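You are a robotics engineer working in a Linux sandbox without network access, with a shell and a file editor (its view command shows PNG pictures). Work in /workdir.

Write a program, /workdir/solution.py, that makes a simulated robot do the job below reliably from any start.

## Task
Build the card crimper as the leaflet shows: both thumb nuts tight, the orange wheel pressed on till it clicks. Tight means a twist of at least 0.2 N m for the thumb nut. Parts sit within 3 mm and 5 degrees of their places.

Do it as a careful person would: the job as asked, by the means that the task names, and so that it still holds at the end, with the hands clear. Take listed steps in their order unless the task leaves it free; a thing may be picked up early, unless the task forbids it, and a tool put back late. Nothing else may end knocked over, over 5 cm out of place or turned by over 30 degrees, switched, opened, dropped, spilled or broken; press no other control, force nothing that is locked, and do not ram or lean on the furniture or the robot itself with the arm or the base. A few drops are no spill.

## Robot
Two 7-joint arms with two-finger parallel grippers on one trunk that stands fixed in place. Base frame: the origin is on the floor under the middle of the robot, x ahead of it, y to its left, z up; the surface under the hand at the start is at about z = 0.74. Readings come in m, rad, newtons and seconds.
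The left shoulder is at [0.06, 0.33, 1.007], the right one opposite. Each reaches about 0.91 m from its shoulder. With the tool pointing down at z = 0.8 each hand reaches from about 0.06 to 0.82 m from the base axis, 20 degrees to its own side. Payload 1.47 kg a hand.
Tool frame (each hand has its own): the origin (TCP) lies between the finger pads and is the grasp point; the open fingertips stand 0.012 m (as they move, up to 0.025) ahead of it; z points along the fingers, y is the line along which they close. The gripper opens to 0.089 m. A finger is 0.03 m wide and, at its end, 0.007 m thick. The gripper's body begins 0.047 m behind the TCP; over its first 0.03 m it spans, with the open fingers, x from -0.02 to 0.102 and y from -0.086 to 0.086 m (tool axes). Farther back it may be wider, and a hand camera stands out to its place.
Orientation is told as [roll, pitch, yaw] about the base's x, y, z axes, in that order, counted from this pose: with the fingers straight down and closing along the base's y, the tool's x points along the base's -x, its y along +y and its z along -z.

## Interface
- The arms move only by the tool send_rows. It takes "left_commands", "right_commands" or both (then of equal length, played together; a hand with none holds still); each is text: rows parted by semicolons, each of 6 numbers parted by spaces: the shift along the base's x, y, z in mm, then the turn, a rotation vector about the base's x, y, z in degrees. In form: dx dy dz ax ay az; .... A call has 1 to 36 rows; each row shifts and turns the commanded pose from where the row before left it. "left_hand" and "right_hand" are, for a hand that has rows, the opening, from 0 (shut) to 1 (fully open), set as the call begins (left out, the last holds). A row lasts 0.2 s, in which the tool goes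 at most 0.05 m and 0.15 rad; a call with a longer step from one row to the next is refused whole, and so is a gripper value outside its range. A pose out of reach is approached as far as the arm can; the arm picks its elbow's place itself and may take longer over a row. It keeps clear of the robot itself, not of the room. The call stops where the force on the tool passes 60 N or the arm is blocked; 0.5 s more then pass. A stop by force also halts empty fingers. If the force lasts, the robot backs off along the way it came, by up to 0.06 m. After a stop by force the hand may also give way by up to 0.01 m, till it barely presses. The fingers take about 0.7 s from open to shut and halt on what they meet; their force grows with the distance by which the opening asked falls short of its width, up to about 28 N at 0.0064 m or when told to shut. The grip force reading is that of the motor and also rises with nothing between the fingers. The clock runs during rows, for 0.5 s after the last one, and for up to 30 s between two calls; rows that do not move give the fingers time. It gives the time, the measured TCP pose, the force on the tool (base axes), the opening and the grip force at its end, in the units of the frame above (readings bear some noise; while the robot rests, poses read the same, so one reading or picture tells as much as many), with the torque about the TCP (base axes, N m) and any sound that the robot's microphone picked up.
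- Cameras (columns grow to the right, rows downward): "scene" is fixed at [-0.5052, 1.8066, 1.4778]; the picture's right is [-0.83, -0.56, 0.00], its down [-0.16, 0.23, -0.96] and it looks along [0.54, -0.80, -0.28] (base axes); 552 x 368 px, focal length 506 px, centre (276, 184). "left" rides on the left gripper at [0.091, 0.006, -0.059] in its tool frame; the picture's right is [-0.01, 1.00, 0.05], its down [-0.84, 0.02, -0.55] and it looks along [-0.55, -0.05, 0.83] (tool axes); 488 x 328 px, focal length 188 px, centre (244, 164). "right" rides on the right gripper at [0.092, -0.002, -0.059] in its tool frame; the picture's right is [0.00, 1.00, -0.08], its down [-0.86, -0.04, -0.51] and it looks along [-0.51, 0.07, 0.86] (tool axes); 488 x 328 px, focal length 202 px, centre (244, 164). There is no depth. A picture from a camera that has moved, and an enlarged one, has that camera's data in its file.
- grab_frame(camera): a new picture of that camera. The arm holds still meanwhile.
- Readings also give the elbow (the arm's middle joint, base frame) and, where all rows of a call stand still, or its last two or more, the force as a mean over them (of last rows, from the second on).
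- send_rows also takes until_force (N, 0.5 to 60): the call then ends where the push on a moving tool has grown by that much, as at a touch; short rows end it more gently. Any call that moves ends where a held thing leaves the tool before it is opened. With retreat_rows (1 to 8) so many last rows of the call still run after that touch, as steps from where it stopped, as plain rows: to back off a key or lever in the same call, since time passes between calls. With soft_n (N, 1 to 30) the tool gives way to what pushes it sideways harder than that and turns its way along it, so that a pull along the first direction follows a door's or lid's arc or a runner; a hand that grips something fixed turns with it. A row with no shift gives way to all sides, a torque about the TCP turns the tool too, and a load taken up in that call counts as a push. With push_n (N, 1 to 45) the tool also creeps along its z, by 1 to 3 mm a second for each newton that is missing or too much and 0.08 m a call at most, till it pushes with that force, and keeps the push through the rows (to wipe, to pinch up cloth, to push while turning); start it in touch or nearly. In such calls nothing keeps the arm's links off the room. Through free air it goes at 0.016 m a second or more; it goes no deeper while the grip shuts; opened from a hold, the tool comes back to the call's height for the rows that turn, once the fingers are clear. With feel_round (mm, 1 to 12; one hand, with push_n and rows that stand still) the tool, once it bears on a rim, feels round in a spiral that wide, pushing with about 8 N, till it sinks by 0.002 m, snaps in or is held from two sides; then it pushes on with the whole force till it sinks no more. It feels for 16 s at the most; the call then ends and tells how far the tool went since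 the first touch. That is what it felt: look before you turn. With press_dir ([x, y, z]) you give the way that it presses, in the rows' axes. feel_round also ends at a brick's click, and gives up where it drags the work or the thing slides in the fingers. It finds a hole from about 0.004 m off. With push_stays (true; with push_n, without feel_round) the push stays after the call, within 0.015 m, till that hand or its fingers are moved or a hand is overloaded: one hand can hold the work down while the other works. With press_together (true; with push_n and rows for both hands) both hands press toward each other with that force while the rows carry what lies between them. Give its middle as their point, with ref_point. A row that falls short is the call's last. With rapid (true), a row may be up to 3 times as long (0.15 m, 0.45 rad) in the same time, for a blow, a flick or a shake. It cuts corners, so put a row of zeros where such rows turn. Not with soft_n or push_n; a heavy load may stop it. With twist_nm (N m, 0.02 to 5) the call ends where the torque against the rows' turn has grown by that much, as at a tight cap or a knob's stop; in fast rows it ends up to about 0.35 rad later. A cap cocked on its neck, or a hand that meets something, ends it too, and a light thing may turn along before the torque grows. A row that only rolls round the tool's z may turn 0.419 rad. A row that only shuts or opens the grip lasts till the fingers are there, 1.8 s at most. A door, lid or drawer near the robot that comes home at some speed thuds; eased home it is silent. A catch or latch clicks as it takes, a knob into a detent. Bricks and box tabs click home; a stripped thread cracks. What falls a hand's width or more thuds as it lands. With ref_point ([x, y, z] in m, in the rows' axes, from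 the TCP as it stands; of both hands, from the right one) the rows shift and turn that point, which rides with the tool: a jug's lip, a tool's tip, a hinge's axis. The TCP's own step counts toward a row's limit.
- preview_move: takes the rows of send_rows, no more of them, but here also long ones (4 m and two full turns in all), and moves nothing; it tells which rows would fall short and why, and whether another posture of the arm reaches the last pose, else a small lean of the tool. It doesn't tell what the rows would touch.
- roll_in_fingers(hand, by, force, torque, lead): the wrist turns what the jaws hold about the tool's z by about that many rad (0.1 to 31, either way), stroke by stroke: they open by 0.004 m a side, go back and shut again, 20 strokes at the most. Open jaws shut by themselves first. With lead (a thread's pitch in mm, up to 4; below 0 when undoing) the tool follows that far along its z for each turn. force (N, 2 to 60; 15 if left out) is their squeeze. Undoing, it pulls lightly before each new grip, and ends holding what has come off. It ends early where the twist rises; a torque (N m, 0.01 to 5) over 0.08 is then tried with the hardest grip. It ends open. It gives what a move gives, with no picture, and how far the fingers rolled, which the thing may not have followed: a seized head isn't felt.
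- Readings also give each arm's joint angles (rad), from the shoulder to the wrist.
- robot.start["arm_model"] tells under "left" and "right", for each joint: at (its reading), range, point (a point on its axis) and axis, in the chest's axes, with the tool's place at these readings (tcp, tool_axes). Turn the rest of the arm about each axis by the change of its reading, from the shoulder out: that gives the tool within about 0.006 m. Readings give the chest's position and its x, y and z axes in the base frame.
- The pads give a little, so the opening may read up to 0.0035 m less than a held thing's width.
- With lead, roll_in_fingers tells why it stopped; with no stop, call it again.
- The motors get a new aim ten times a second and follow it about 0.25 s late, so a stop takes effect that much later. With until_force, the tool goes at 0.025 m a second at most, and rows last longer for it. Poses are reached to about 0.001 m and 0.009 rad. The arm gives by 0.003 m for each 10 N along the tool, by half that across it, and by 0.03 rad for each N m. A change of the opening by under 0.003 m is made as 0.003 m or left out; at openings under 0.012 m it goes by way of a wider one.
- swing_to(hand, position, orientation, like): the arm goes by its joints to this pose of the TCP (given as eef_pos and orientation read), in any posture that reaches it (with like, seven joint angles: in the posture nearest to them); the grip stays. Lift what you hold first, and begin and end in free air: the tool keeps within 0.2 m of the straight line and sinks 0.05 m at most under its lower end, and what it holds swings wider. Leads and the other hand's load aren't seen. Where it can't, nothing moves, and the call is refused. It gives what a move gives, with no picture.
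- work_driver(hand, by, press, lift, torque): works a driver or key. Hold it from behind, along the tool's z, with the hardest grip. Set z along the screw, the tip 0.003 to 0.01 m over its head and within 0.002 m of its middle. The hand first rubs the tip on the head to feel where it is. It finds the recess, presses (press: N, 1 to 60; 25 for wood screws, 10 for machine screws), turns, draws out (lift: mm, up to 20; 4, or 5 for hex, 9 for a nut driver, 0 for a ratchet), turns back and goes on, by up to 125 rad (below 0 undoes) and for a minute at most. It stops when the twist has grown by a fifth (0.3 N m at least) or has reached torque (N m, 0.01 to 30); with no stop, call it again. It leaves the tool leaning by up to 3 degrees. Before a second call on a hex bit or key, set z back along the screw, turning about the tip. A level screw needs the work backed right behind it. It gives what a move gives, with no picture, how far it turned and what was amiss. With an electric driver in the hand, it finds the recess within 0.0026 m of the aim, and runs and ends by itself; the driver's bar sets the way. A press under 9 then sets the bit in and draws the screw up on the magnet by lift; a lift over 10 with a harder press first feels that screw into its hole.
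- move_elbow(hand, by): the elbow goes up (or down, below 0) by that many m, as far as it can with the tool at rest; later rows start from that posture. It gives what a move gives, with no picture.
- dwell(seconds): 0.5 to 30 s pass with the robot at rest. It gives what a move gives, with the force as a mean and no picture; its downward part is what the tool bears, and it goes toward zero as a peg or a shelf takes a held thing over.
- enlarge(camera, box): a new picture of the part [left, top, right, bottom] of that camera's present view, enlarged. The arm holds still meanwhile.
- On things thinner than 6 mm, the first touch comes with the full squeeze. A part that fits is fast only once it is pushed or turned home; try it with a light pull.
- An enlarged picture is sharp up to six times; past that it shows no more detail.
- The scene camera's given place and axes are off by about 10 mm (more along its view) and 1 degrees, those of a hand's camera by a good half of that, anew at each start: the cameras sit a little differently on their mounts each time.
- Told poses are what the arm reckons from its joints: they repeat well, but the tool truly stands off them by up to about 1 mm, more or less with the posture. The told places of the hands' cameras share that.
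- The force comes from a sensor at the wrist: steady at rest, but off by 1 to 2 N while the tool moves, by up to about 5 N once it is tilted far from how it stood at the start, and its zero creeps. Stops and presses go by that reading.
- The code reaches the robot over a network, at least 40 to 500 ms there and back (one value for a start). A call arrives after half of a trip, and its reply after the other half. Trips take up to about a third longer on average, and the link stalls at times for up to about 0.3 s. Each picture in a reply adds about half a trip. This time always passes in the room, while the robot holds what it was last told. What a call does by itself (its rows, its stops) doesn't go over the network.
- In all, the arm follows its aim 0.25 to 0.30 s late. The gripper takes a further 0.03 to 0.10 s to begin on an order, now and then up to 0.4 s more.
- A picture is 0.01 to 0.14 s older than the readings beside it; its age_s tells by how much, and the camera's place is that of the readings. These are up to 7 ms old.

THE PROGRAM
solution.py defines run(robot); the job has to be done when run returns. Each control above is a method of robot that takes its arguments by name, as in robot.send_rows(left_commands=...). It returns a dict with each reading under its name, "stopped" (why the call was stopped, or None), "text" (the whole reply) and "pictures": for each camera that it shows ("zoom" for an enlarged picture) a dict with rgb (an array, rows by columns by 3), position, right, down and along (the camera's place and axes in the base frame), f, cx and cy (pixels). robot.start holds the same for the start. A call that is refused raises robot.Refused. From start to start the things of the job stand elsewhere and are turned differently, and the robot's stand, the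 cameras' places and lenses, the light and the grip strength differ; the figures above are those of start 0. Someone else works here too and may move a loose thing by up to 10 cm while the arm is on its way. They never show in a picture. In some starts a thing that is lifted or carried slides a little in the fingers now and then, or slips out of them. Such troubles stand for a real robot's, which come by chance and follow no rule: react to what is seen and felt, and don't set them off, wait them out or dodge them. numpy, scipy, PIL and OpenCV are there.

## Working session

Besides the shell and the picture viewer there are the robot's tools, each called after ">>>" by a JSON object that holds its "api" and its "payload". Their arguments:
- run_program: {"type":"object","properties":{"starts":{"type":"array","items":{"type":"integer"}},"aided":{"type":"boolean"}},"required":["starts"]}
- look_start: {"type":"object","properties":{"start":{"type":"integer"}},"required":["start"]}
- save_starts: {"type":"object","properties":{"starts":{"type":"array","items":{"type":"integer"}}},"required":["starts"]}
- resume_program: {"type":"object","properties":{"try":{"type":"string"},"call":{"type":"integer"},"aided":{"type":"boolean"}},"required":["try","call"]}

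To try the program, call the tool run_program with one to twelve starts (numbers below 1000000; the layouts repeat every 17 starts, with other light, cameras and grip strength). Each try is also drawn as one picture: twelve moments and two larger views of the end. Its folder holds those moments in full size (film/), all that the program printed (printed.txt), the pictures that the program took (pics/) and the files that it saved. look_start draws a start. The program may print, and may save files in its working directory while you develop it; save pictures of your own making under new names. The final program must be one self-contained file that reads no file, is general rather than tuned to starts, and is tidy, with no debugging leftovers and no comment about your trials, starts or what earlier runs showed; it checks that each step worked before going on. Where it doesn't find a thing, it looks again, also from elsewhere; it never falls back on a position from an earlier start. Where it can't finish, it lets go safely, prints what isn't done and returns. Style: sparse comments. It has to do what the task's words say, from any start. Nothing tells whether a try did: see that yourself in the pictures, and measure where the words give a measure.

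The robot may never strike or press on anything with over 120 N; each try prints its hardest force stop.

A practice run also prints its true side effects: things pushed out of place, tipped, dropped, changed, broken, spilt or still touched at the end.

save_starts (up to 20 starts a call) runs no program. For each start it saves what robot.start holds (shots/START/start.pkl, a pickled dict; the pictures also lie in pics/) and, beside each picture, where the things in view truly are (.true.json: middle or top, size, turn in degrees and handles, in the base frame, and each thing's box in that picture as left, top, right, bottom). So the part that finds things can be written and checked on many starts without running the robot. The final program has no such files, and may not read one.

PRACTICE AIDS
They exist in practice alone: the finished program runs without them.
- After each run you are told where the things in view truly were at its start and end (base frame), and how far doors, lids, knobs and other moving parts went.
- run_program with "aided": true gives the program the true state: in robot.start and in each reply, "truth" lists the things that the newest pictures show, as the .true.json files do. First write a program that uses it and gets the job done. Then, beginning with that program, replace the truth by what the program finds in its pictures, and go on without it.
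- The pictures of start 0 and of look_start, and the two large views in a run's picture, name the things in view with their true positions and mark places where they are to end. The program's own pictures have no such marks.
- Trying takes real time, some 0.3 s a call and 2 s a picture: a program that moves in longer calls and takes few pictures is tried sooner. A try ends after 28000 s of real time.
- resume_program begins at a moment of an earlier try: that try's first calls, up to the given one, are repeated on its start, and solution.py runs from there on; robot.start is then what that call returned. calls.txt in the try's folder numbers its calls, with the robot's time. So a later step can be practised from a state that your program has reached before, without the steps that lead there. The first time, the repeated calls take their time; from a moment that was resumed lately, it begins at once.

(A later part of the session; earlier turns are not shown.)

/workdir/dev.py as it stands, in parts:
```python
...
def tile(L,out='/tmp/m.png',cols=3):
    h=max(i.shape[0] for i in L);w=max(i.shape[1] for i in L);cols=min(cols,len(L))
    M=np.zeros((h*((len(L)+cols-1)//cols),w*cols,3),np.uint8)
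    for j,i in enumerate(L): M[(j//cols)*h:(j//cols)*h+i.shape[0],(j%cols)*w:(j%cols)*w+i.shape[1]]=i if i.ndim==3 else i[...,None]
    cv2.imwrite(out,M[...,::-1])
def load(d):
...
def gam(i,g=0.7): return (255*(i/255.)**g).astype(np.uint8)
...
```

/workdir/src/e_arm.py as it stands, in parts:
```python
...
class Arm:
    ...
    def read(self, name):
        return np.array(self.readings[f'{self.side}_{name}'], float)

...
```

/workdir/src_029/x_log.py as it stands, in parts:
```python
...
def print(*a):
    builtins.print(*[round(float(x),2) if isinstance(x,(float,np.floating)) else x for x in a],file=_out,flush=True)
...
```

>>> {"api": "run_program", "payload": {"starts": [237,238,239,240,241,242,243,244,245,246,247]}}

```text
start 237: the program ran to its end; ended at 1249 s after 507 calls; force stops 0; side effects: none; picture: runs/030_start237/film.png
truly, at the start (base frame, m): crimper base middle [0.543, 0.042, 0.807], turned 14.0 degrees; slotted cheek middle [0.669, 0.361, 0.799], turned 63.0 degrees; bearing block middle [0.559, -0.131, 0.77], turned 170.0 degrees; feed table middle [0.651, 0.235, 0.778], turned -79.0 degrees; slotted cheek middle [0.689, 0.287, 0.799], turned -177.0 degrees; bearing block middle [0.555, -0.184, 0.77], turned 134.0 degrees; feed table middle [0.73, 0.203, 0.775], turned -66.0 degrees; long drive roller middle [0.689, -0.229, 0.778], turned 4.0 degrees; red roller middle [0.626, -0.225, 0.778], turned -176.0 degrees; top bar middle [0.538, 0.266, 0.774], turned -75.0 degrees; thumb nut middle [0.685, -0.13, 0.766], turned 3.0 degrees; thumb nut middle [0.74, -0.128, 0.758], turned -161.0 degrees; hand wheel middle [0.56, -0.343, 0.762], turned 80.0 degrees; peg board middle [0.618, 0.287, 0.76], turned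 -75.0 degrees; roller board middle [0.607, -0.226, 0.765], turned -86.0 degrees
truly, at the end (base frame, m): crimper base middle [0.395, 0.016, 0.807], turned -77.0 degrees; slotted cheek middle [0.383, 0.068, 0.802], turned -77.0 degrees; bearing block middle [0.408, -0.036, 0.83], turned 103.0 degrees; feed table middle [0.345, 0.004, 0.781], turned -76.0 degrees; slotted cheek middle [0.408, -0.036, 0.802], turned 103.0 degrees; bearing block middle [0.383, 0.068, 0.83], turned 103.0 degrees; feed table middle [0.446, 0.028, 0.781], turned -77.0 degrees; long drive roller middle [0.397, 0.009, 0.788], turned 13.0 degrees; red roller middle [0.395, 0.016, 0.813], turned 13.0 degrees; top bar middle [0.406, 0.018, 0.846], turned -77.0 degrees; thumb nut middle [0.404, 0.073, 0.859], turned -6.0 degrees; thumb nut middle [0.428, -0.031, 0.859], turned 98.0 degrees; hand wheel middle [0.413, -0.058, 0.788], turned -167.0 degrees; green tea towel middle [0.585, -0.478, 0.767], its own corners [[0.471, -0.514, 0.759], [0.55, -0.436, 0.75], [0.66, -0.456, 0.75], [0.64, -0.612, 0.751]], 32% lying open; peg board middle [0.618, 0.287, 0.76], turned -75.0 degrees; roller board middle [0.606, -0.226, 0.765], turned -86.0 degrees
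Trouble: the wheel is not where it was.
The crimper is built: both nuts are tight and the wheel has clicked on.

start 238: the program ran to its end; ended at 1723 s after 674 calls; force stops 0; side effects: none; picture: runs/030_start238/film.png
truly, at the start (base frame, m): crimper base middle [0.645, 0.112, 0.802], turned 105.0 degrees; slotted cheek middle [0.677, 0.424, 0.794], turned -118.0 degrees; bearing block middle [0.727, -0.254, 0.762], turned 95.0 degrees; feed table middle [0.672, 0.226, 0.763], turned -165.0 degrees; slotted cheek middle [0.692, 0.341, 0.794], turned 52.0 degrees; bearing block middle [0.595, -0.071, 0.762], turned 3.0 degrees; feed table middle [0.599, 0.379, 0.771], turned 100.0 degrees; long drive roller middle [0.755, -0.161, 0.771], turned 10.0 degrees; red roller middle [0.687, -0.165, 0.771], turned -170.0 degrees; top bar middle [0.536, 0.337, 0.766], turned 128.0 degrees; thumb nut middle [0.566, -0.112, 0.759], turned 96.0 degrees; thumb nut middle [0.579, -0.265, 0.759], turned 4.0 degrees; hand wheel middle [0.603, -0.199, 0.763], turned 60.0 degrees; roller board middle [0.667, -0.168, 0.756], turned -80.0 degrees; peg board middle [0.612, 0.354, 0.751], turned -84.0 degrees
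truly, at the end (base frame, m): crimper base middle [0.452, 0.118, 0.802], turned -83.0 degrees; slotted cheek middle [0.444, 0.176, 0.797], turned -83.0 degrees; bearing block middle [0.459, 0.061, 0.828], turned -83.0 degrees; feed table middle [0.507, 0.125, 0.774], turned 97.0 degrees; slotted cheek middle [0.459, 0.061, 0.797], turned 97.0 degrees; bearing block middle [0.444, 0.176, 0.828], turned 97.0 degrees; feed table middle [0.396, 0.112, 0.774], turned -83.0 degrees; long drive roller middle [0.453, 0.111, 0.782], turned 7.0 degrees; red roller middle [0.451, 0.119, 0.809], turned 7.0 degrees; top bar middle [0.463, 0.12, 0.845], turned -83.0 degrees; thumb nut middle [0.467, 0.179, 0.858], turned 120.0 degrees; thumb nut middle [0.482, 0.064, 0.858], turned 12.0 degrees; hand wheel middle [0.462, 0.037, 0.782], turned -173.0 degrees; peg board middle [0.612, 0.354, 0.751], turned -84.0 degrees; green tea towel middle [0.666, -0.406, 0.76], its own corners [[0.559, -0.46, 0.751], [0.626, -0.369, 0.741], [0.738, -0.374, 0.741], [0.737, -0.532, 0.741]], 31% lying open
Trouble: the cheek slipped out of the fingers.
Trouble: the left arm refused swing_to: it found no way there; nothing moved.
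Trouble: the nut slipped out of the fingers.
Trouble: the wheel slipped out of the fingers.
Trouble: the wheel slipped out of the fingers.
The crimper is built: both nuts are tight and the wheel has clicked on.

start 239: the program ran to its end; ended at 1210 s after 487 calls; force stops 0; side effects: none; picture: runs/030_start239/film.png
truly, at the start (base frame, m): crimper base middle [0.658, 0.017, 0.803], turned -1.0 degrees; slotted cheek middle [0.733, 0.338, 0.794], turned 19.0 degrees; bearing block middle [0.611, -0.163, 0.753], turned 158.0 degrees; feed table middle [0.692, 0.163, 0.772], turned 39.0 degrees; slotted cheek middle [0.75, 0.266, 0.794], turned 103.0 degrees; bearing block middle [0.73, -0.382, 0.763], turned 128.0 degrees; feed table middle [0.635, 0.32, 0.772], turned 107.0 degrees; long drive roller middle [0.815, -0.252, 0.771], turned 18.0 degrees; red roller middle [0.748, -0.265, 0.771], turned -162.0 degrees; top bar middle [0.593, 0.224, 0.767], turned 151.0 degrees; thumb nut middle [0.86, -0.147, 0.75], turned -23.0 degrees; thumb nut middle [0.682, -0.23, 0.759], turned 151.0 degrees; hand wheel middle [0.659, -0.348, 0.763], turned 63.0 degrees; peg board middle [0.676, 0.259, 0.752], turned -77.0 degrees
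truly, at the end (base frame, m): crimper base middle [0.465, 0.001, 0.803], turned -79.0 degrees; slotted cheek middle [0.455, 0.058, 0.798], turned -79.0 degrees; bearing block middle [0.455, 0.058, 0.829], turned 101.0 degrees; feed table middle [0.52, 0.012, 0.775], turned -79.0 degrees; slotted cheek middle [0.477, -0.055, 0.798], turned 100.0 degrees; bearing block middle [0.477, -0.055, 0.829], turned 100.0 degrees; feed table middle [0.411, -0.009, 0.775], turned 102.0 degrees; long drive roller middle [0.467, -0.006, 0.783], turned -169.0 degrees; red roller middle [0.466, 0.001, 0.81], turned -169.0 degrees; top bar middle [0.477, 0.003, 0.846], turned -79.0 degrees; thumb nut middle [0.499, -0.051, 0.859], turned -168.0 degrees; thumb nut middle [0.477, 0.063, 0.859], turned -2.0 degrees; hand wheel middle [0.481, -0.079, 0.783], turned -169.0 degrees
The crimper is built: both nuts are tight and the wheel has clicked on.

start 240: the program ran to its end; ended at 1334 s after 547 calls; force stops 0; side effects: none; picture: runs/030_start240/film.png
truly, at the start (base frame, m): crimper base middle [0.563, -0.048, 0.805], turned -48.0 degrees; slotted cheek middle [0.694, 0.263, 0.796], turned 148.0 degrees; bearing block middle [0.518, -0.318, 0.764], turned 71.0 degrees; feed table middle [0.63, 0.135, 0.773], turned 137.0 degrees; slotted cheek middle [0.68, 0.177, 0.796], turned 77.0 degrees; bearing block middle [0.57, -0.22, 0.764], turned 114.0 degrees; feed table middle [0.578, 0.235, 0.773], turned 83.0 degrees; long drive roller middle [0.68, -0.306, 0.773], turned 14.0 degrees; red roller middle [0.61, -0.315, 0.773], turned -166.0 degrees; top bar middle [0.511, 0.225, 0.768], turned 80.0 degrees; thumb nut middle [0.656, -0.187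, 0.76], turned -91.0 degrees; thumb nut middle [0.496, -0.269, 0.76], turned -57.0 degrees; hand wheel middle [0.558, -0.421, 0.765], turned -71.0 degrees; roller board middle [0.59, -0.32, 0.758], turned -76.0 degrees; peg board middle [0.609, 0.205, 0.753], turned -103.0 degrees; green tea towel middle [0.554, -0.567, 0.762], its own corners [[0.44, -0.607, 0.753], [0.518, -0.525, 0.742], [0.629, -0.545, 0.742], [0.608, -0.702, 0.743]], 31% lying open
truly, at the end (base frame, m): crimper base middle [0.39, -0.062, 0.805], turned -77.0 degrees; slotted cheek middle [0.403, -0.119, 0.799], turned 102.0 degrees; bearing block middle [0.377, -0.004, 0.831], turned 103.0 degrees; feed table middle [0.445, -0.049, 0.776], turned 103.0 degrees; slotted cheek middle [0.377, -0.004, 0.799], turned 103.0 degrees; bearing block middle [0.403, -0.118, 0.831], turned 102.0 degrees; feed table middle [0.334, -0.074, 0.776], turned 103.0 degrees; long drive roller middle [0.392, -0.069, 0.784], turned 13.0 degrees; red roller middle [0.39, -0.061, 0.812], turned 13.0 degrees; top bar middle [0.401, -0.058, 0.848], turned -77.0 degrees; thumb nut middle [0.426, -0.114, 0.862], turned -158.0 degrees; thumb nut middle [0.4, 0.001, 0.862], turned -92.0 degrees; hand wheel middle [0.409, -0.143, 0.784], turned 13.0 degrees; green tea towel middle [0.554, -0.567, 0.762], its own corners [[0.44, -0.607, 0.753], [0.518, -0.525, 0.742], [0.629, -0.545, 0.742], [0.608, -0.702, 0.743]], 31% lying open; roller board middle [0.59, -0.32, 0.758], turned -76.0 degrees; peg board middle [0.609, 0.205, 0.753], turned -103.0 degrees
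Trouble: the block slipped out of the fingers.
Trouble: the top bar slipped out of the fingers.
The crimper is built: both nuts are tight and the wheel has clicked on.

start 241: the program ran to its end; ended at 1227 s after 537 calls; force stops 0; side effects: none; picture: runs/030_start241/film.png
truly, at the start (base frame, m): crimper base middle [0.599, -0.08, 0.798], turned -21.0 degrees; slotted cheek middle [0.682, 0.23, 0.79], turned 115.0 degrees; bearing block middle [0.511, -0.303, 0.759], turned -159.0 degrees; feed table middle [0.689, 0.071, 0.764], turned 99.0 degrees; slotted cheek middle [0.673, 0.169, 0.79], turned 144.0 degrees; bearing block middle [0.736, -0.437, 0.75], turned 102.0 degrees; feed table middle [0.587, 0.209, 0.767], turned -88.0 degrees; long drive roller middle [0.724, -0.298, 0.767], turned 26.0 degrees; red roller middle [0.661, -0.32, 0.767], turned -154.0 degrees; top bar middle [0.509, 0.222, 0.763], turned 75.0 degrees; thumb nut middle [0.593, -0.343, 0.756], turned 86.0 degrees; thumb nut middle [0.634, -0.223, 0.756], turned -91.0 degrees; hand wheel middle [0.634, -0.422, 0.76], turned -119.0 degrees; peg board middle [0.599, 0.187, 0.748], turned -103.0 degrees; roller board middle [0.644, -0.328, 0.754], turned -64.0 degrees
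truly, at the end (base frame, m): crimper base middle [0.401, -0.079, 0.798], turned -17.0 degrees; slotted cheek middle [0.454, -0.095, 0.793], turned 163.0 degrees; bearing block middle [0.347, -0.063, 0.822], turned -16.0 degrees; feed table middle [0.417, -0.028, 0.771], turned -17.0 degrees; slotted cheek middle [0.347, -0.063, 0.793], turned 164.0 degrees; bearing block middle [0.455, -0.096, 0.823], turned 163.0 degrees; feed table middle [0.385, -0.131, 0.771], turned -17.0 degrees; long drive roller middle [0.41, -0.081, 0.778], turned 73.0 degrees; red roller middle [0.401, -0.079, 0.805], turned -107.0 degrees; top bar middle [0.405, -0.069, 0.839], turned -17.0 degrees; thumb nut middle [0.354, -0.042, 0.852], turned -27.0 degrees; thumb nut middle [0.696, -0.218, 0.756], turned 114.0 degrees; hand wheel middle [0.633, -0.422, 0.76], turned -119.0 degrees; peg board middle [0.599, 0.187, 0.748], turned -103.0 degrees; roller board middle [0.643, -0.329, 0.754], turned -64.0 degrees; green tea towel middle [0.634, -0.599, 0.758], its own corners [[0.523, -0.646, 0.749], [0.596, -0.559, 0.739], [0.707, -0.572, 0.739], [0.697, -0.729, 0.739]], 31% lying open
Trouble: the feed table slipped out of the fingers.
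Trouble: the nut slipped out of the fingers.
Trouble: the nut is not at its place.
Trouble: the nut is not where it was.
Trouble: no place to look from.
Trouble: no place to look from.
Trouble: no place to look from.
Trouble: no place to look from.
Trouble: no place to look from.
Trouble: no place to look from.
Trouble: no place to look from.
Trouble: no place to look from.
Stopped: the nut could not be fitted. Not done: nut, wheel

start 242: the program ran to its end; ended at 1157 s after 490 calls; force stops 0; side effects: none; picture: runs/030_start242/film.png
truly, at the start (base frame, m): crimper base middle [0.591, -0.012, 0.798], turned -96.0 degrees; slotted cheek middle [0.761, 0.319, 0.79], turned -95.0 degrees; bearing block middle [0.738, -0.184, 0.757], turned 87.0 degrees; feed table middle [0.68, 0.172, 0.766], turned 151.0 degrees; slotted cheek middle [0.757, 0.237, 0.79], turned -131.0 degrees; bearing block middle [0.667, -0.196, 0.757], turned -25.0 degrees; feed table middle [0.816, 0.377, 0.757], turned 174.0 degrees; long drive roller middle [0.784, -0.292, 0.766], turned 0.0 degrees; red roller middle [0.715, -0.283, 0.766], turned 180.0 degrees; top bar middle [0.581, 0.256, 0.762], turned -126.0 degrees; thumb nut middle [0.579, -0.177, 0.754], turned -62.0 degrees; thumb nut middle [0.639, -0.303, 0.754], turned -80.0 degrees; hand wheel middle [0.654, -0.374, 0.758], turned 17.0 degrees; green tea towel middle [0.64, -0.528, 0.755], its own corners [[0.527, -0.571, 0.747], [0.603, -0.487, 0.736], [0.714, -0.503, 0.736], [0.698, -0.66, 0.737]], 31% lying open; peg board middle [0.68, 0.251, 0.747], turned -101.0 degrees
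truly, at the end (base frame, m): crimper base middle [0.399, -0.023, 0.798], turned -82.0 degrees; slotted cheek middle [0.408, -0.081, 0.793], turned 99.0 degrees; bearing block middle [0.408, -0.081, 0.824], turned 99.0 degrees; feed table middle [0.344, -0.031, 0.77], turned 98.0 degrees; slotted cheek middle [0.391, 0.035, 0.793], turned 98.0 degrees; bearing block middle [0.392, 0.035, 0.824], turned -82.0 degrees; feed table middle [0.455, -0.016, 0.77], turned 98.0 degrees; long drive roller middle [0.401, -0.032, 0.778], turned -172.0 degrees; red roller middle [0.4, -0.024, 0.805], turned -172.0 degrees; top bar middle [0.411, -0.022, 0.842], turned -81.0 degrees; thumb nut middle [0.414, 0.038, 0.855], turned -154.0 degrees; thumb nut middle [0.431, -0.078, 0.855], turned 176.0 degrees; hand wheel middle [0.412, -0.107, 0.778], turned 8.0 degrees; green tea towel middle [0.64, -0.528, 0.755], its own corners [[0.527, -0.571, 0.747], [0.603, -0.487, 0.736], [0.714, -0.503, 0.736], [0.698, -0.66, 0.737]], 31% lying open
The crimper is built: both nuts are tight and the wheel has clicked on.

start 243: the program ran to its end; ended at 1445 s after 543 calls; force stops 0; side effects: none; picture: runs/030_start243/film.png
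truly, at the start (base frame, m): crimper base middle [0.615, -0.014, 0.793], turned 100.0 degrees; slotted cheek middle [0.765, 0.295, 0.785], turned -21.0 degrees; bearing block middle [0.634, -0.188, 0.753], turned -8.0 degrees; feed table middle [0.81, 0.154, 0.762], turned -121.0 degrees; slotted cheek middle [0.763, 0.224, 0.785], turned 86.0 degrees; bearing block middle [0.686, -0.187, 0.753], turned 116.0 degrees; feed table middle [0.677, 0.301, 0.762], turned 87.0 degrees; long drive roller middle [0.762, -0.292, 0.762], turned -1.0 degrees; red roller middle [0.694, -0.282, 0.762], turned 179.0 degrees; top bar middle [0.605, 0.257, 0.758], turned -65.0 degrees; thumb nut middle [0.667, -0.373, 0.75], turned 162.0 degrees; thumb nut middle [0.613, -0.147, 0.74], turned 56.0 degrees; hand wheel middle [0.593, -0.364, 0.754], turned 179.0 degrees; peg board middle [0.702, 0.248, 0.743], turned -91.0 degrees; roller board middle [0.674, -0.281, 0.748], turned -91.0 degrees
truly, at the end (base frame, m): crimper base middle [0.413, 0.002, 0.793], turned -81.0 degrees; slotted cheek middle [0.422, -0.054, 0.788], turned 99.0 degrees; bearing block middle [0.403, 0.059, 0.819], turned 100.0 degrees; feed table middle [0.468, 0.011, 0.765], turned -81.0 degrees; slotted cheek middle [0.403, 0.06, 0.788], turned -80.0 degrees; bearing block middle [0.422, -0.054, 0.819], turned -80.0 degrees; feed table middle [0.358, -0.006, 0.765], turned 99.0 degrees; long drive roller middle [0.414, -0.006, 0.773], turned 9.0 degrees; red roller middle [0.412, 0.002, 0.8], turned 9.0 degrees; top bar middle [0.425, 0.004, 0.836], turned -81.0 degrees; thumb nut middle [0.445, -0.051, 0.849], turned -65.0 degrees; thumb nut middle [0.426, 0.063, 0.849], turned 78.0 degrees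; hand wheel middle [0.426, -0.079, 0.773], turned -174.0 degrees; green tea towel middle [0.605, -0.518, 0.752], its own corners [[0.489, -0.551, 0.743], [0.573, -0.474, 0.732], [0.682, -0.5, 0.732], [0.651, -0.656, 0.733]], 31% lying open
Trouble: the feed table is not where it was.
The crimper is built: both nuts are tight and the wheel has clicked on.

start 244: the program ran to its end; ended at 1238 s after 509 calls; force stops 0; side effects: none; picture: runs/030_start244/film.png
truly, at the start (base frame, m): crimper base middle [0.52, -0.042, 0.788], turned -87.0 degrees; slotted cheek middle [0.629, 0.319, 0.781], turned 129.0 degrees; bearing block middle [0.549, -0.183, 0.743], turned 20.0 degrees; feed table middle [0.633, 0.127, 0.756], turned 142.0 degrees; slotted cheek middle [0.631, 0.241, 0.781], turned -165.0 degrees; bearing block middle [0.501, -0.352, 0.743], turned 89.0 degrees; feed table middle [0.566, 0.284, 0.76], turned 105.0 degrees; long drive roller middle [0.727, -0.284, 0.759], turned 15.0 degrees; red roller middle [0.664, -0.293, 0.759], turned -165.0 degrees; top bar middle [0.472, 0.237, 0.755], turned 120.0 degrees; thumb nut middle [0.578, -0.231, 0.748], turned 105.0 degrees; thumb nut middle [0.526, -0.234, 0.748], turned -49.0 degrees; hand wheel middle [0.603, -0.371, 0.752], turned 19.0 degrees; roller board middle [0.646, -0.298, 0.746], turned -75.0 degrees; peg board middle [0.566, 0.256, 0.741], turned -85.0 degrees
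truly, at the end (base frame, m): crimper base middle [0.39, -0.021, 0.788], turned -79.0 degrees; slotted cheek middle [0.38, 0.031, 0.784], turned 101.0 degrees; bearing block middle [0.4, -0.073, 0.812], turned 101.0 degrees; feed table middle [0.44, -0.012, 0.763], turned 101.0 degrees; slotted cheek middle [0.4, -0.073, 0.784], turned 101.0 degrees; bearing block middle [0.38, 0.032, 0.812], turned 101.0 degrees; feed table middle [0.34, -0.031, 0.763], turned 101.0 degrees; long drive roller middle [0.392, -0.029, 0.77], turned 11.0 degrees; red roller middle [0.39, -0.022, 0.795], turned 11.0 degrees; top bar middle [0.401, -0.019, 0.828], turned -79.0 degrees; thumb nut middle [0.421, -0.069, 0.84], turned -154.0 degrees; thumb nut middle [0.401, 0.035, 0.84], turned 67.0 degrees; hand wheel middle [0.404, -0.096, 0.77], turned -169.0 degrees; peg board middle [0.566, 0.256, 0.741], turned -85.0 degrees; green tea towel middle [0.606, -0.548, 0.751], its own corners [[0.497, -0.599, 0.742], [0.567, -0.51, 0.732], [0.678, -0.518, 0.732], [0.673, -0.676, 0.733]], 31% lying open; roller board middle [0.646, -0.298, 0.746], turned -75.0 degrees
Trouble: the feed table is not where it was.
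The crimper is built: both nuts are tight and the wheel has clicked on.

start 245: the program ran to its end; ended at 1253 s after 510 calls; force stops 0; side effects: none; picture: runs/030_start245/film.png
truly, at the start (base frame, m): crimper base middle [0.618, -0.045, 0.8], turned -100.0 degrees; slotted cheek middle [0.744, 0.28, 0.792], turned 179.0 degrees; bearing block middle [0.731, -0.225, 0.763], turned -46.0 degrees; feed table middle [0.674, 0.078, 0.763], turned 1.0 degrees; slotted cheek middle [0.751, 0.214, 0.792], turned -37.0 degrees; bearing block middle [0.524, -0.374, 0.753], turned -107.0 degrees; feed table middle [0.649, 0.28, 0.771], turned -78.0 degrees; long drive roller middle [0.747, -0.329, 0.771], turned 8.0 degrees; red roller middle [0.685, -0.331, 0.771], turned -172.0 degrees; top bar middle [0.603, 0.207, 0.767], turned 114.0 degrees; thumb nut middle [0.543, -0.229, 0.752], turned -85.0 degrees; thumb nut middle [0.68, -0.45, 0.752], turned 99.0 degrees; hand wheel middle [0.636, -0.406, 0.764], turned -137.0 degrees; peg board middle [0.687, 0.212, 0.754], turned -76.0 degrees
truly, at the end (base frame, m): crimper base middle [0.426, -0.061, 0.8], turned -82.0 degrees; slotted cheek middle [0.419, -0.008, 0.795], turned -82.0 degrees; bearing block middle [0.419, -0.009, 0.823], turned -82.0 degrees; feed table middle [0.476, -0.054, 0.774], turned -82.0 degrees; slotted cheek middle [0.433, -0.113, 0.795], turned -83.0 degrees; bearing block middle [0.433, -0.113, 0.823], turned 97.0 degrees; feed table middle [0.375, -0.067, 0.774], turned -82.0 degrees; long drive roller middle [0.427, -0.068, 0.782], turned 8.0 degrees; red roller middle [0.426, -0.061, 0.806], turned 8.0 degrees; top bar middle [0.436, -0.06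, 0.839], turned -82.0 degrees; thumb nut middle [0.439, -0.006, 0.85], turned -136.0 degrees; thumb nut middle [0.453, -0.11, 0.85], turned 161.0 degrees; hand wheel middle [0.436, -0.134, 0.782], turned -173.0 degrees
The crimper is built: both nuts are tight and the wheel has clicked on.

start 246: the program ran to its end; ended at 992 s after 471 calls; force stops 0; side effects: none; picture: runs/030_start246/film.png
truly, at the start (base frame, m): crimper base middle [0.691, -0.097, 0.795], turned -178.0 degrees; slotted cheek middle [0.722, 0.279, 0.787], turned -152.0 degrees; bearing block middle [0.682, -0.233, 0.746], turned 152.0 degrees; feed table middle [0.614, 0.145, 0.766], turned -142.0 degrees; slotted cheek middle [0.711, 0.199, 0.787], turned 118.0 degrees; bearing block middle [0.746, -0.474, 0.746], turned -20.0 degrees; feed table middle [0.609, 0.261, 0.766], turned -110.0 degrees; long drive roller middle [0.829, -0.321, 0.765], turned 20.0 degrees; red roller middle [0.765, -0.336, 0.765], turned -160.0 degrees; top bar middle [0.537, 0.239, 0.761], turned 71.0 degrees; thumb nut middle [0.634, -0.285, 0.754], turned -75.0 degrees; thumb nut middle [0.648, -0.355, 0.754], turned -125.0 degrees; hand wheel middle [0.704, -0.421, 0.758], turned -106.0 degrees; peg board middle [0.643, 0.219, 0.747], turned -98.0 degrees
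truly, at the end (base frame, m): crimper base middle [0.467, -0.084, 0.795], turned -161.0 degrees; slotted cheek middle [0.415, -0.102, 0.79], turned -161.0 degrees; bearing block middle [0.519, -0.065, 0.82], turned -161.0 degrees; feed table middle [0.614, 0.145, 0.766], turned -142.0 degrees; slotted cheek middle [0.519, -0.065, 0.79], turned -161.0 degrees; bearing block middle [0.746, -0.474, 0.746], turned -20.0 degrees; feed table middle [0.609, 0.261, 0.766], turned -110.0 degrees; long drive roller middle [0.46, -0.086, 0.776], turned 110.0 degrees; red roller middle [0.468, -0.084, 0.802], turned -70.0 degrees; top bar middle [0.537, 0.239, 0.761], turned 71.0 degrees; thumb nut middle [0.633, -0.285, 0.754], turned -75.0 degrees; thumb nut middle [0.648, -0.355, 0.754], turned -124.0 degrees; hand wheel middle [0.704, -0.421, 0.758], turned -106.0 degrees; peg board middle [0.643, 0.219, 0.747], turned -98.0 degrees
Trouble: the block is not where it was.
Trouble: the block is not where it was.
Trouble: the block is not where it was.
Trouble: the block is not where it was.
Trouble: the block is not where it was.
Trouble: the block is not where it was.
Trouble: the block is not where it was.
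Trouble: the block is not where it was.
Trouble: the block is not where it was.
Trouble: the block is not where it was.
Stopped: the block could not be fitted. Not done: block, feed table, feed table, top bar, nut, nut, wheel

start 247: the program ran to its end; ended at 1203 s after 491 calls; force stops 0; side effects: none; picture: runs/030_start247/film.png
truly, at the start (base frame, m): crimper base middle [0.624, -0.108, 0.787], turned -101.0 degrees; slotted cheek middle [0.661, 0.226, 0.779], turned -117.0 degrees; bearing block middle [0.614, -0.393, 0.751], turned -86.0 degrees; feed table middle [0.656, 0.059, 0.755], turned 72.0 degrees; slotted cheek middle [0.664, 0.15, 0.779], turned 150.0 degrees; bearing block middle [0.787, -0.284, 0.742], turned 98.0 degrees; feed table middle [0.605, 0.173, 0.759], turned 113.0 degrees; long drive roller middle [0.732, -0.375, 0.758], turned 9.0 degrees; red roller middle [0.67, -0.377, 0.758], turned -171.0 degrees; top bar middle [0.517, 0.163, 0.755], turned 83.0 degrees; thumb nut middle [0.544, -0.251, 0.739], turned 167.0 degrees; thumb nut middle [0.583, -0.479, 0.748], turned 178.0 degrees; hand wheel middle [0.69, -0.236, 0.743], turned -38.0 degrees; peg board middle [0.605, 0.159, 0.741], turned -81.0 degrees
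truly, at the end (base frame, m): crimper base middle [0.427, -0.118, 0.787], turned -81.0 degrees; slotted cheek middle [0.42, -0.066, 0.782], turned 99.0 degrees; bearing block middle [0.435, -0.169, 0.81], turned -81.0 degrees; feed table middle [0.477, -0.111, 0.761], turned 98.0 degrees; slotted cheek middle [0.436, -0.169, 0.782], turned 99.0 degrees; bearing block middle [0.42, -0.066, 0.81], turned 99.0 degrees; feed table middle [0.378, -0.125, 0.761], turned 98.0 degrees; long drive roller middle [0.429, -0.126, 0.769], turned 8.0 degrees; red roller middle [0.428, -0.118, 0.793], turned 9.0 degrees; top bar middle [0.438, -0.117, 0.825], turned -81.0 degrees; thumb nut middle [0.44, -0.063, 0.837], turned 25.0 degrees; thumb nut middle [0.456, -0.166, 0.837], turned 44.0 degrees; hand wheel middle [0.439, -0.192, 0.769], turned 8.0 degrees; peg board middle [0.605, 0.159, 0.741], turned -81.0 degrees; roller board middle [0.652, -0.38, 0.746], turned -81.0 degrees
The crimper is built: both nuts are tight and the wheel has clicked on.
```

```bash
cd /workdir; ls runs/030_start246; ls runs/030_start246/pics | wc -l; ls runs/030_start246/pics | tail -4; sed -n '225,300p' runs/030_start246/calls.txt | cut -c1-170; cat runs/030_start246/pics/$(ls runs/030_start246/pics | grep json | tail -1) | tr -d ' \n'
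```

```text
calls.txt
film
film.png
pics
printed.txt
solution.py
318
518_zoom.json
518_zoom.png
521_zoom.json
521_zoom.png
225 484.9 s send_rows
226 488.1 s send_rows
227 492.5 s swing_to
228 495.5 s send_rows
229 495.7 s enlarge
230 499.7 s send_rows
231 501.4 s send_rows
232 504.1 s send_rows
233 506.5 s send_rows
234 508.5 s swing_to
235 510.4 s swing_to
236 511.8 s send_rows
237 512.0 s enlarge
238 515.0 s swing_to
239 516.4 s send_rows
240 516.7 s enlarge
241 521.3 s send_rows
242 521.5 s enlarge
243 522.7 s send_rows
244 525.9 s send_rows
245 527.9 s send_rows
246 529.7 s send_rows
247 532.1 s send_rows
248 534.0 s swing_to
249 536.4 s send_rows
250 536.7 s enlarge
251 537.2 s enlarge
252 539.6 s send_rows
253 546.0 s send_rows
254 548.3 s send_rows
255 550.9 s send_rows
256 551.1 s enlarge
257 551.8 s enlarge
258 553.1 s send_rows
259 555.7 s swing_to
260 557.1 s send_rows
261 557.3 s enlarge
262 560.4 s swing_to
263 561.8 s send_rows
264 562.0 s enlarge
265 567.8 s swing_to
266 570.4 s send_rows
267 570.7 s enlarge
268 573.0 s send_rows
269 577.8 s swing_to
270 579.2 s send_rows
271 579.5 s enlarge
272 579.9 s enlarge
273 581.6 s swing_to
274 583.0 s send_rows
275 583.3 s enlarge
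276 583.7 s enlarge
277 590.0 s swing_to
278 591.4 s send_rows
279 591.6 s enlarge
280 592.0 s enlarge
281 601.4 s swing_to
282 602.8 s send_rows
283 603.0 s enlarge
284 606.0 s swing_to
285 607.5 s send_rows
286 607.7 s enlarge
287 611.9 s swing_to
288 614.2 s swing_to
289 616.9 s send_rows
290 617.1 s enlarge
291 619.5 s send_rows
292 624.2 s swing_to
293 625.6 s send_rows
294 625.9 s enlarge
295 626.2 s enlarge
296 628.0 s swing_to
297 629.5 s send_rows
298 629.7 s enlarge
299 630.1 s enlarge
300 636.4 s swing_to
{"position":[0.6901,-0.6091,0.817],"right":[-0.9079,0.4191,-0.0073],"down":[0.2378,0.5292,0.8145],"along":[0.3453,0.7377,-0.5802],"f":616.5,"cx":242.5,"cy":41.7,"age_s":0.053}
```

```bash
cd /workdir && export OMP_NUM_THREADS=1; cat > pv.py <<'E'
# usage: pv.py RUN from to [cols]  -> tiles of the program's own pictures, by index from the end if negative
exec(open('/workdir/dev.py').read())
F=sorted(glob.glob(f'/workdir/runs/{sys.argv[1]}/pics/*_zoom.png'))[int(sys.argv[2]):int(sys.argv[3]) or None]; L=[]
for f in F:
    j=json.load(open(f[:-3]+'json')); print(f[-12:-9],np.array(j['position'])*1000,j['along'],j['f'])
    L.append(gam(cv2.imread(f)[...,::-1]))
tile(L,cols=int(sys.argv[4]) if len(sys.argv)>4 else 3)
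E
python3 pv.py 030_start246 -9 0
```

```text
502 [ 628.3 -279.9 1197.2] [0.1841, -0.4583, -0.8695] 520.1
503 [ 628.3 -279.9 1197.2] [0.1841, -0.4583, -0.8695] 431.9
506 [ 545.8 -341.  1189.8] [0.3923, -0.3563, -0.848] 517.4
507 [ 545.8 -341.  1189.8] [0.3923, -0.3563, -0.848] 429.2
510 [ 551.5 -595.2 1196.2] [0.4725, 0.2205, -0.8533] 517.4
511 [ 551.5 -595.2 1196.2] [0.4725, 0.2205, -0.8533] 434.7
514 [ 653.6 -426.5  971.6] [0.3602, -0.279, -0.8902] 827.0
518 [ 800.5 -388.2  970.5] [-0.3116, -0.3307, -0.8909] 827.0
521 [ 690.1 -609.1  817. ] [0.3453, 0.7377, -0.5802] 616.5
```

View /tmp/m.png

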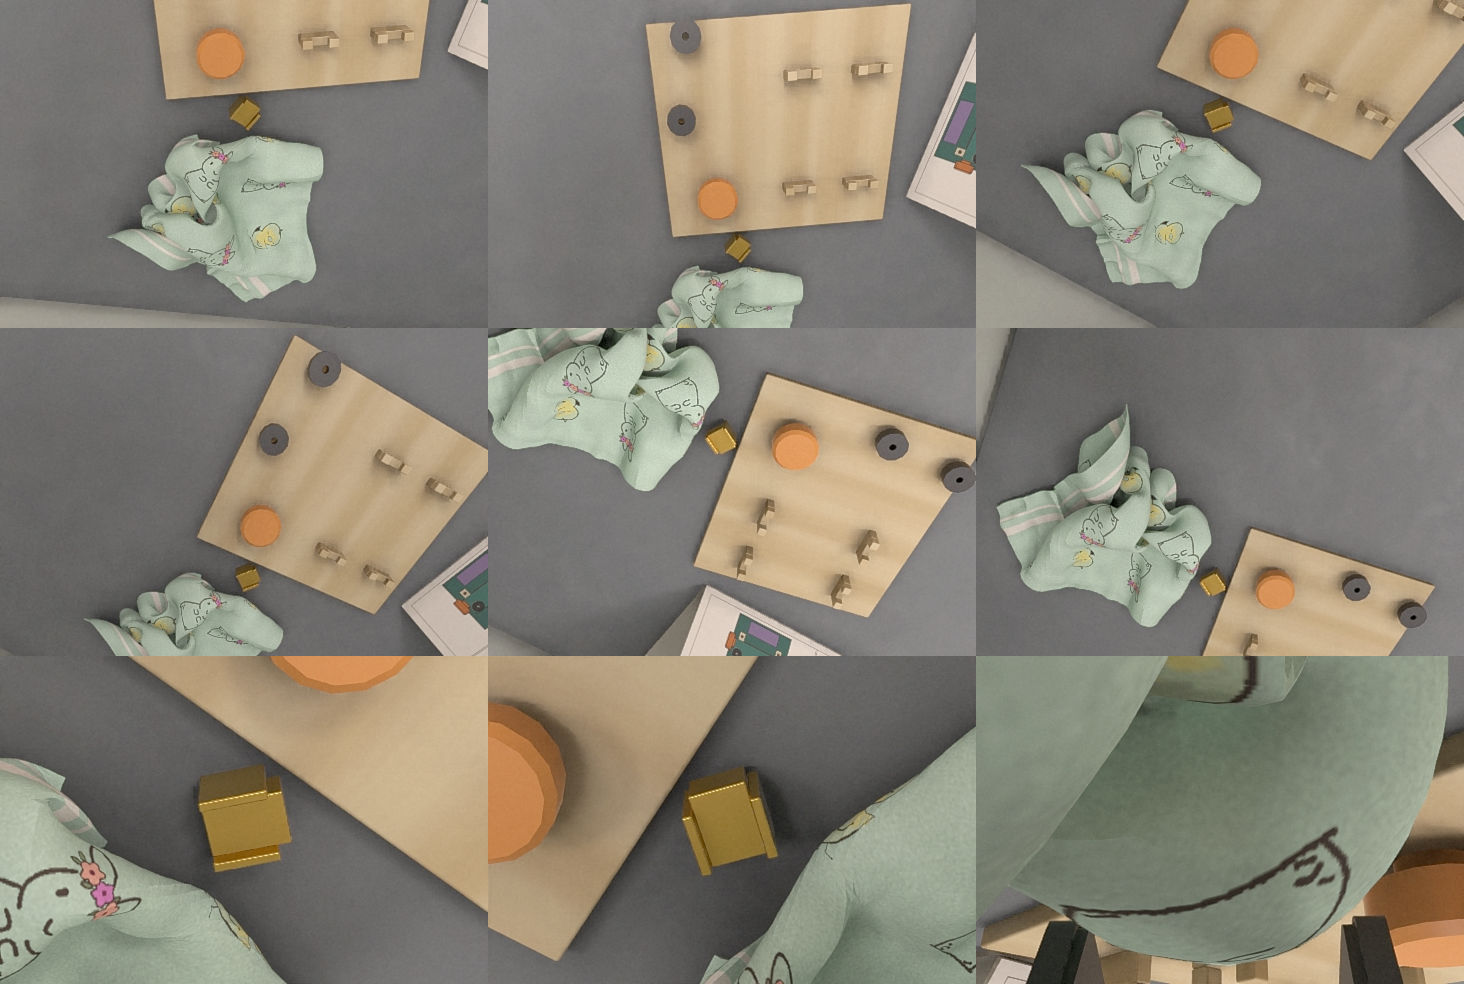

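```bash
cd /workdir && export OMP_NUM_THREADS=1; python3 pv.py 030_start241 -44 0 8 | awk '{print $1,$2,$3,$4,$5,$NF}' | tr '\n' ';'; python3 -c "
import cv2;i=cv2.imread('/tmp/m.png');cv2.imwrite('/tmp/m.png',cv2.resize(i,None,fx=.5,fy=.5,interpolation=cv2.INTER_AREA))"; tail -12 runs/030_start241/calls.txt
```

```text
468 [415.7 23.3 981.1] [-0.4195, 563.6;489 [ 416.2 -110.1 979.7] 316.7;490 [ 416.2 -110.1 979.7] 547.7;494 [ 539.4 -171.7 975.4] 756.1;497 [ 692.4 -134.6 975.3] 756.1;500 [ 718. -195.2 883.7] 563.6;508 [ 544.9 -31.1 1016.1] 382.7;509 [ 544.9 -31.1 1015.9] 563.6;512 [ 384.2 -13.2 1024.7] 356.3;513 [ 384.2 -13.2 1024.7] 563.6;517 [ 521.8 2.3 1024.7] 418.9;518 [ 521.8 2.3 1024.8] 563.6;521 [ 502.5 122.4 1204.6] 504.1;522 [ 502.5 122.4 1204.6] 407.9;525 [ 284.5 5.8 1204.5] 504.1;526 [ 284.4 5.8 1204.5] 410.0;529 [ 354.6 -244.9 1205. 504.1;530 [ 354.6 -244.9 1205. 406.3;534 [ 202. -212.2 974.9] 756.1;537 [ 316.1 -214.6 975.6] 756.1;540 [ 290.9 -104.7 1205.3] 504.1;541 [ 290.9 -104.7 1205.3] 410.0;544 [ 72.8 -220.9 1205.2] 504.1;545 [ 72.8 -220.9 1205.2] 407.9;548 [ 142.5 -471.8 1205.1] 504.1;549 [ 142.5 -471.8 1205.1] 411.8;553 [ 592.1 -146.3 1204.6] 504.1;554 [ 592.1 -146.2 1204.6] 407.9;557 [ 478.9 -251.9 1204.3] 504.1;558 [ 478.9 -251.9 1204.3] 407.9;561 [ 548.7 -502.8 1203.9] 504.1;562 [ 548.7 -502.8 1203.9] 407.9;566 [ 631.5 -5.3 1205.3] 481.9;567 [ 631.5 -5.3 1205.3] 367.4;570 [ 466.4 92.4 1199.8] 506.3;571 [ 466.4 92.4 1199.8] 371.9;575 [ 532.4 334.7 1199.3] 502.1;576 [ 532.4 334.7 1199.3] 371.9;580 [ 434.1 121. 1204.9] 504.1;581 [ 434.1 121. 1204.9] 407.9;584 [ 216.1 4.4 1204.5] 504.1;585 [ 216.1 4.4 1204.5] 407.9;588 [ 286.8 -247. 1204.9] 504.1;589 [ 286.8 -247. 1204.9] 410.0;526 1181.7 s send_rows
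527 1181.7 s enlarge
528 1181.8 s enlarge
529 1184.0 s swing_to
530 1185.2 s send_rows
531 1185.3 s enlarge
532 1185.3 s enlarge
533 1191.2 s swing_to
534 1192.4 s send_rows
535 1192.5 s enlarge
536 1192.6 s enlarge
537 1226.8 s swing_to
```

View /tmp/m.png

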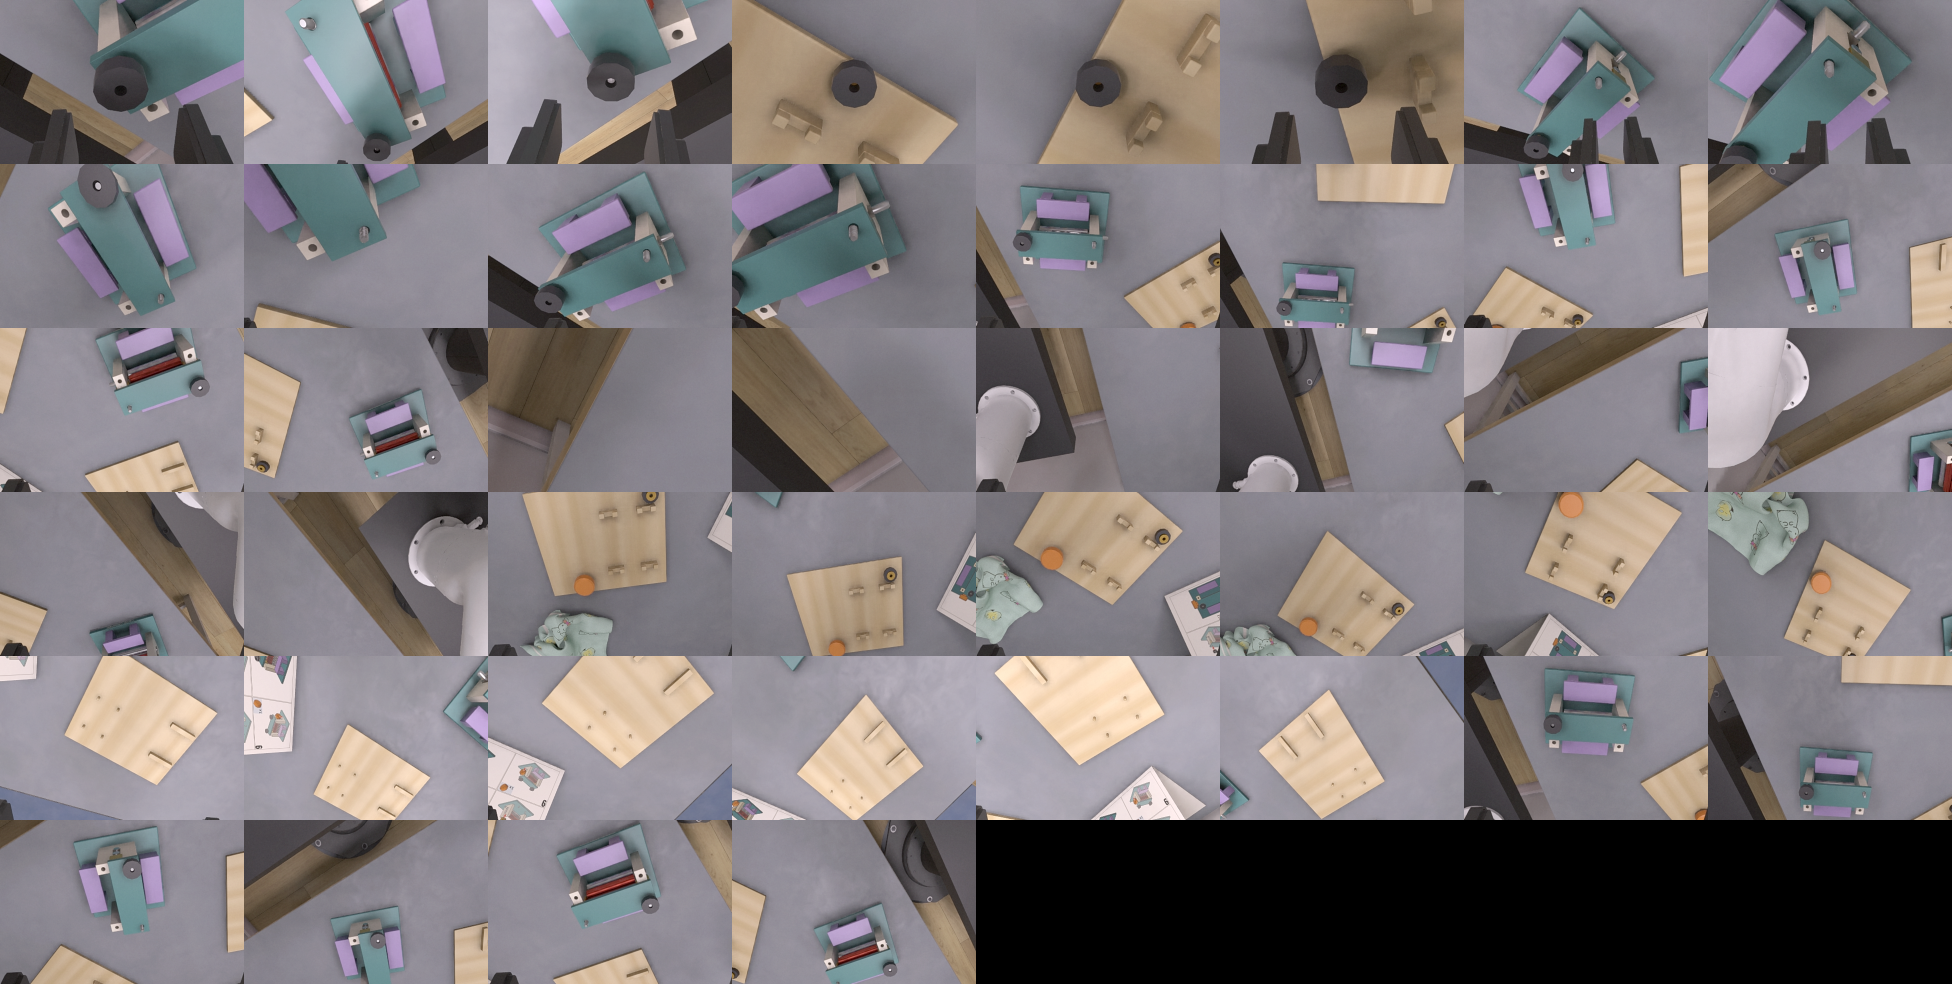

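>>> {"api": "save_starts", "payload": {"starts": [241,246]}}

```text
shots/241: start.pkl, pics/000_scene.true.json, pics/000_right.true.json, pics/000_left.true.json
shots/246: start.pkl, pics/000_scene.true.json, pics/000_right.true.json, pics/000_left.true.json
```

```bash
cd /workdir && export OMP_NUM_THREADS=1; python3 pv.py 030_start241 0 40 8 | awk '{print NR-1,$1,$2,$3,$4,$5,$NF}' | tr '\n' ';'; ls runs/030_start241/pics | grep -v zoom | head
```

```text
0 006 [ 291.8 40.2 1000.4] 393.8;1 010 [ 347.5 82.6 1099.3] 195.0;2 013 [ 417.8 -78.5 1117.2] 420.8;3 017 [ 532.9 -158.7 975.2] 265.2;4 020 [ 653.9 -173.7 975.6] 237.8;5 025 [290.8 -45.1 998.2] [0.1998, 413.3;6 029 [ 406.4 -82.2 1118.8] 441.3;7 032 [523.9 4.4 974.7] [0.3599, 234.0;8 036 [653.9 21.3 977.8] [-0.2969, 271.9;9 040 [ 545.1 -170.2 888. 200.6;10 054 [ 289. 10.9 1032.7] 254.1;11 058 [473.5 11.4 979. ] 246.6;12 061 [ 473.6 127.2 1173.9] 563.6;13 065 [326.3 5.1 975.3] [0.3545, 230.5;14 068 [ 188.8 -137.4 1173. 480.6;15 072 [ 344.3 -180.9 979.1] 263.5;16 077 [ 470.5 -162.9 973.1] 245.6;17 081 [ 362.4 -287.2 1167.8] 519.4;18 084 [ 333. -159.3 973.5] 258.6;19 088 [ 216.9 28. 1167.3] 563.1;20 092 [373. 26.3 973.6] [0.1971, 234.4;21 096 [ 630.7 -7.7 1205.1] 485.9;22 097 [ 630.8 -7.7 1205.1] 369.6;23 100 [ 466.6 93.3 1199.1] 506.3;24 101 [ 466.6 93.3 1199.1] 373.5;25 105 [ 532.2 334.5 1199.4] 502.1;26 106 [ 532.2 334.4 1199.4] 371.9;27 111 [ 592.2 -145.3 1204.2] 504.1;28 112 [ 592.2 -145.3 1204.2] 405.2;29 115 [ 478.6 -251. 1204.7] 504.1;30 116 [ 478.6 -251. 1204.7] 413.3;31 120 [ 548.8 -503. 1205.7] 504.1;32 121 [ 548.8 -503. 1205.7] 410.6;33 126 [587.2 119.1 979. ] 415.5;34 129 [728.3 86.4 978.1] [-0.3688, 412.7;35 133 [747.4 115.2 928.6] [-0.4949, 547.7;36 142 [ 434.4 -91.7 1008.1] 459.9;37 143 [ 434.5 -91.7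 1008.2] 360.8;38 152 [435. -89.9 924.2] [-0.558, 253.2;39 153 [435. -89.9 924.2] [-0.558, 466.9;000_left.json
000_left.png
000_right.json
000_right.png
000_scene.json
000_scene.png
```

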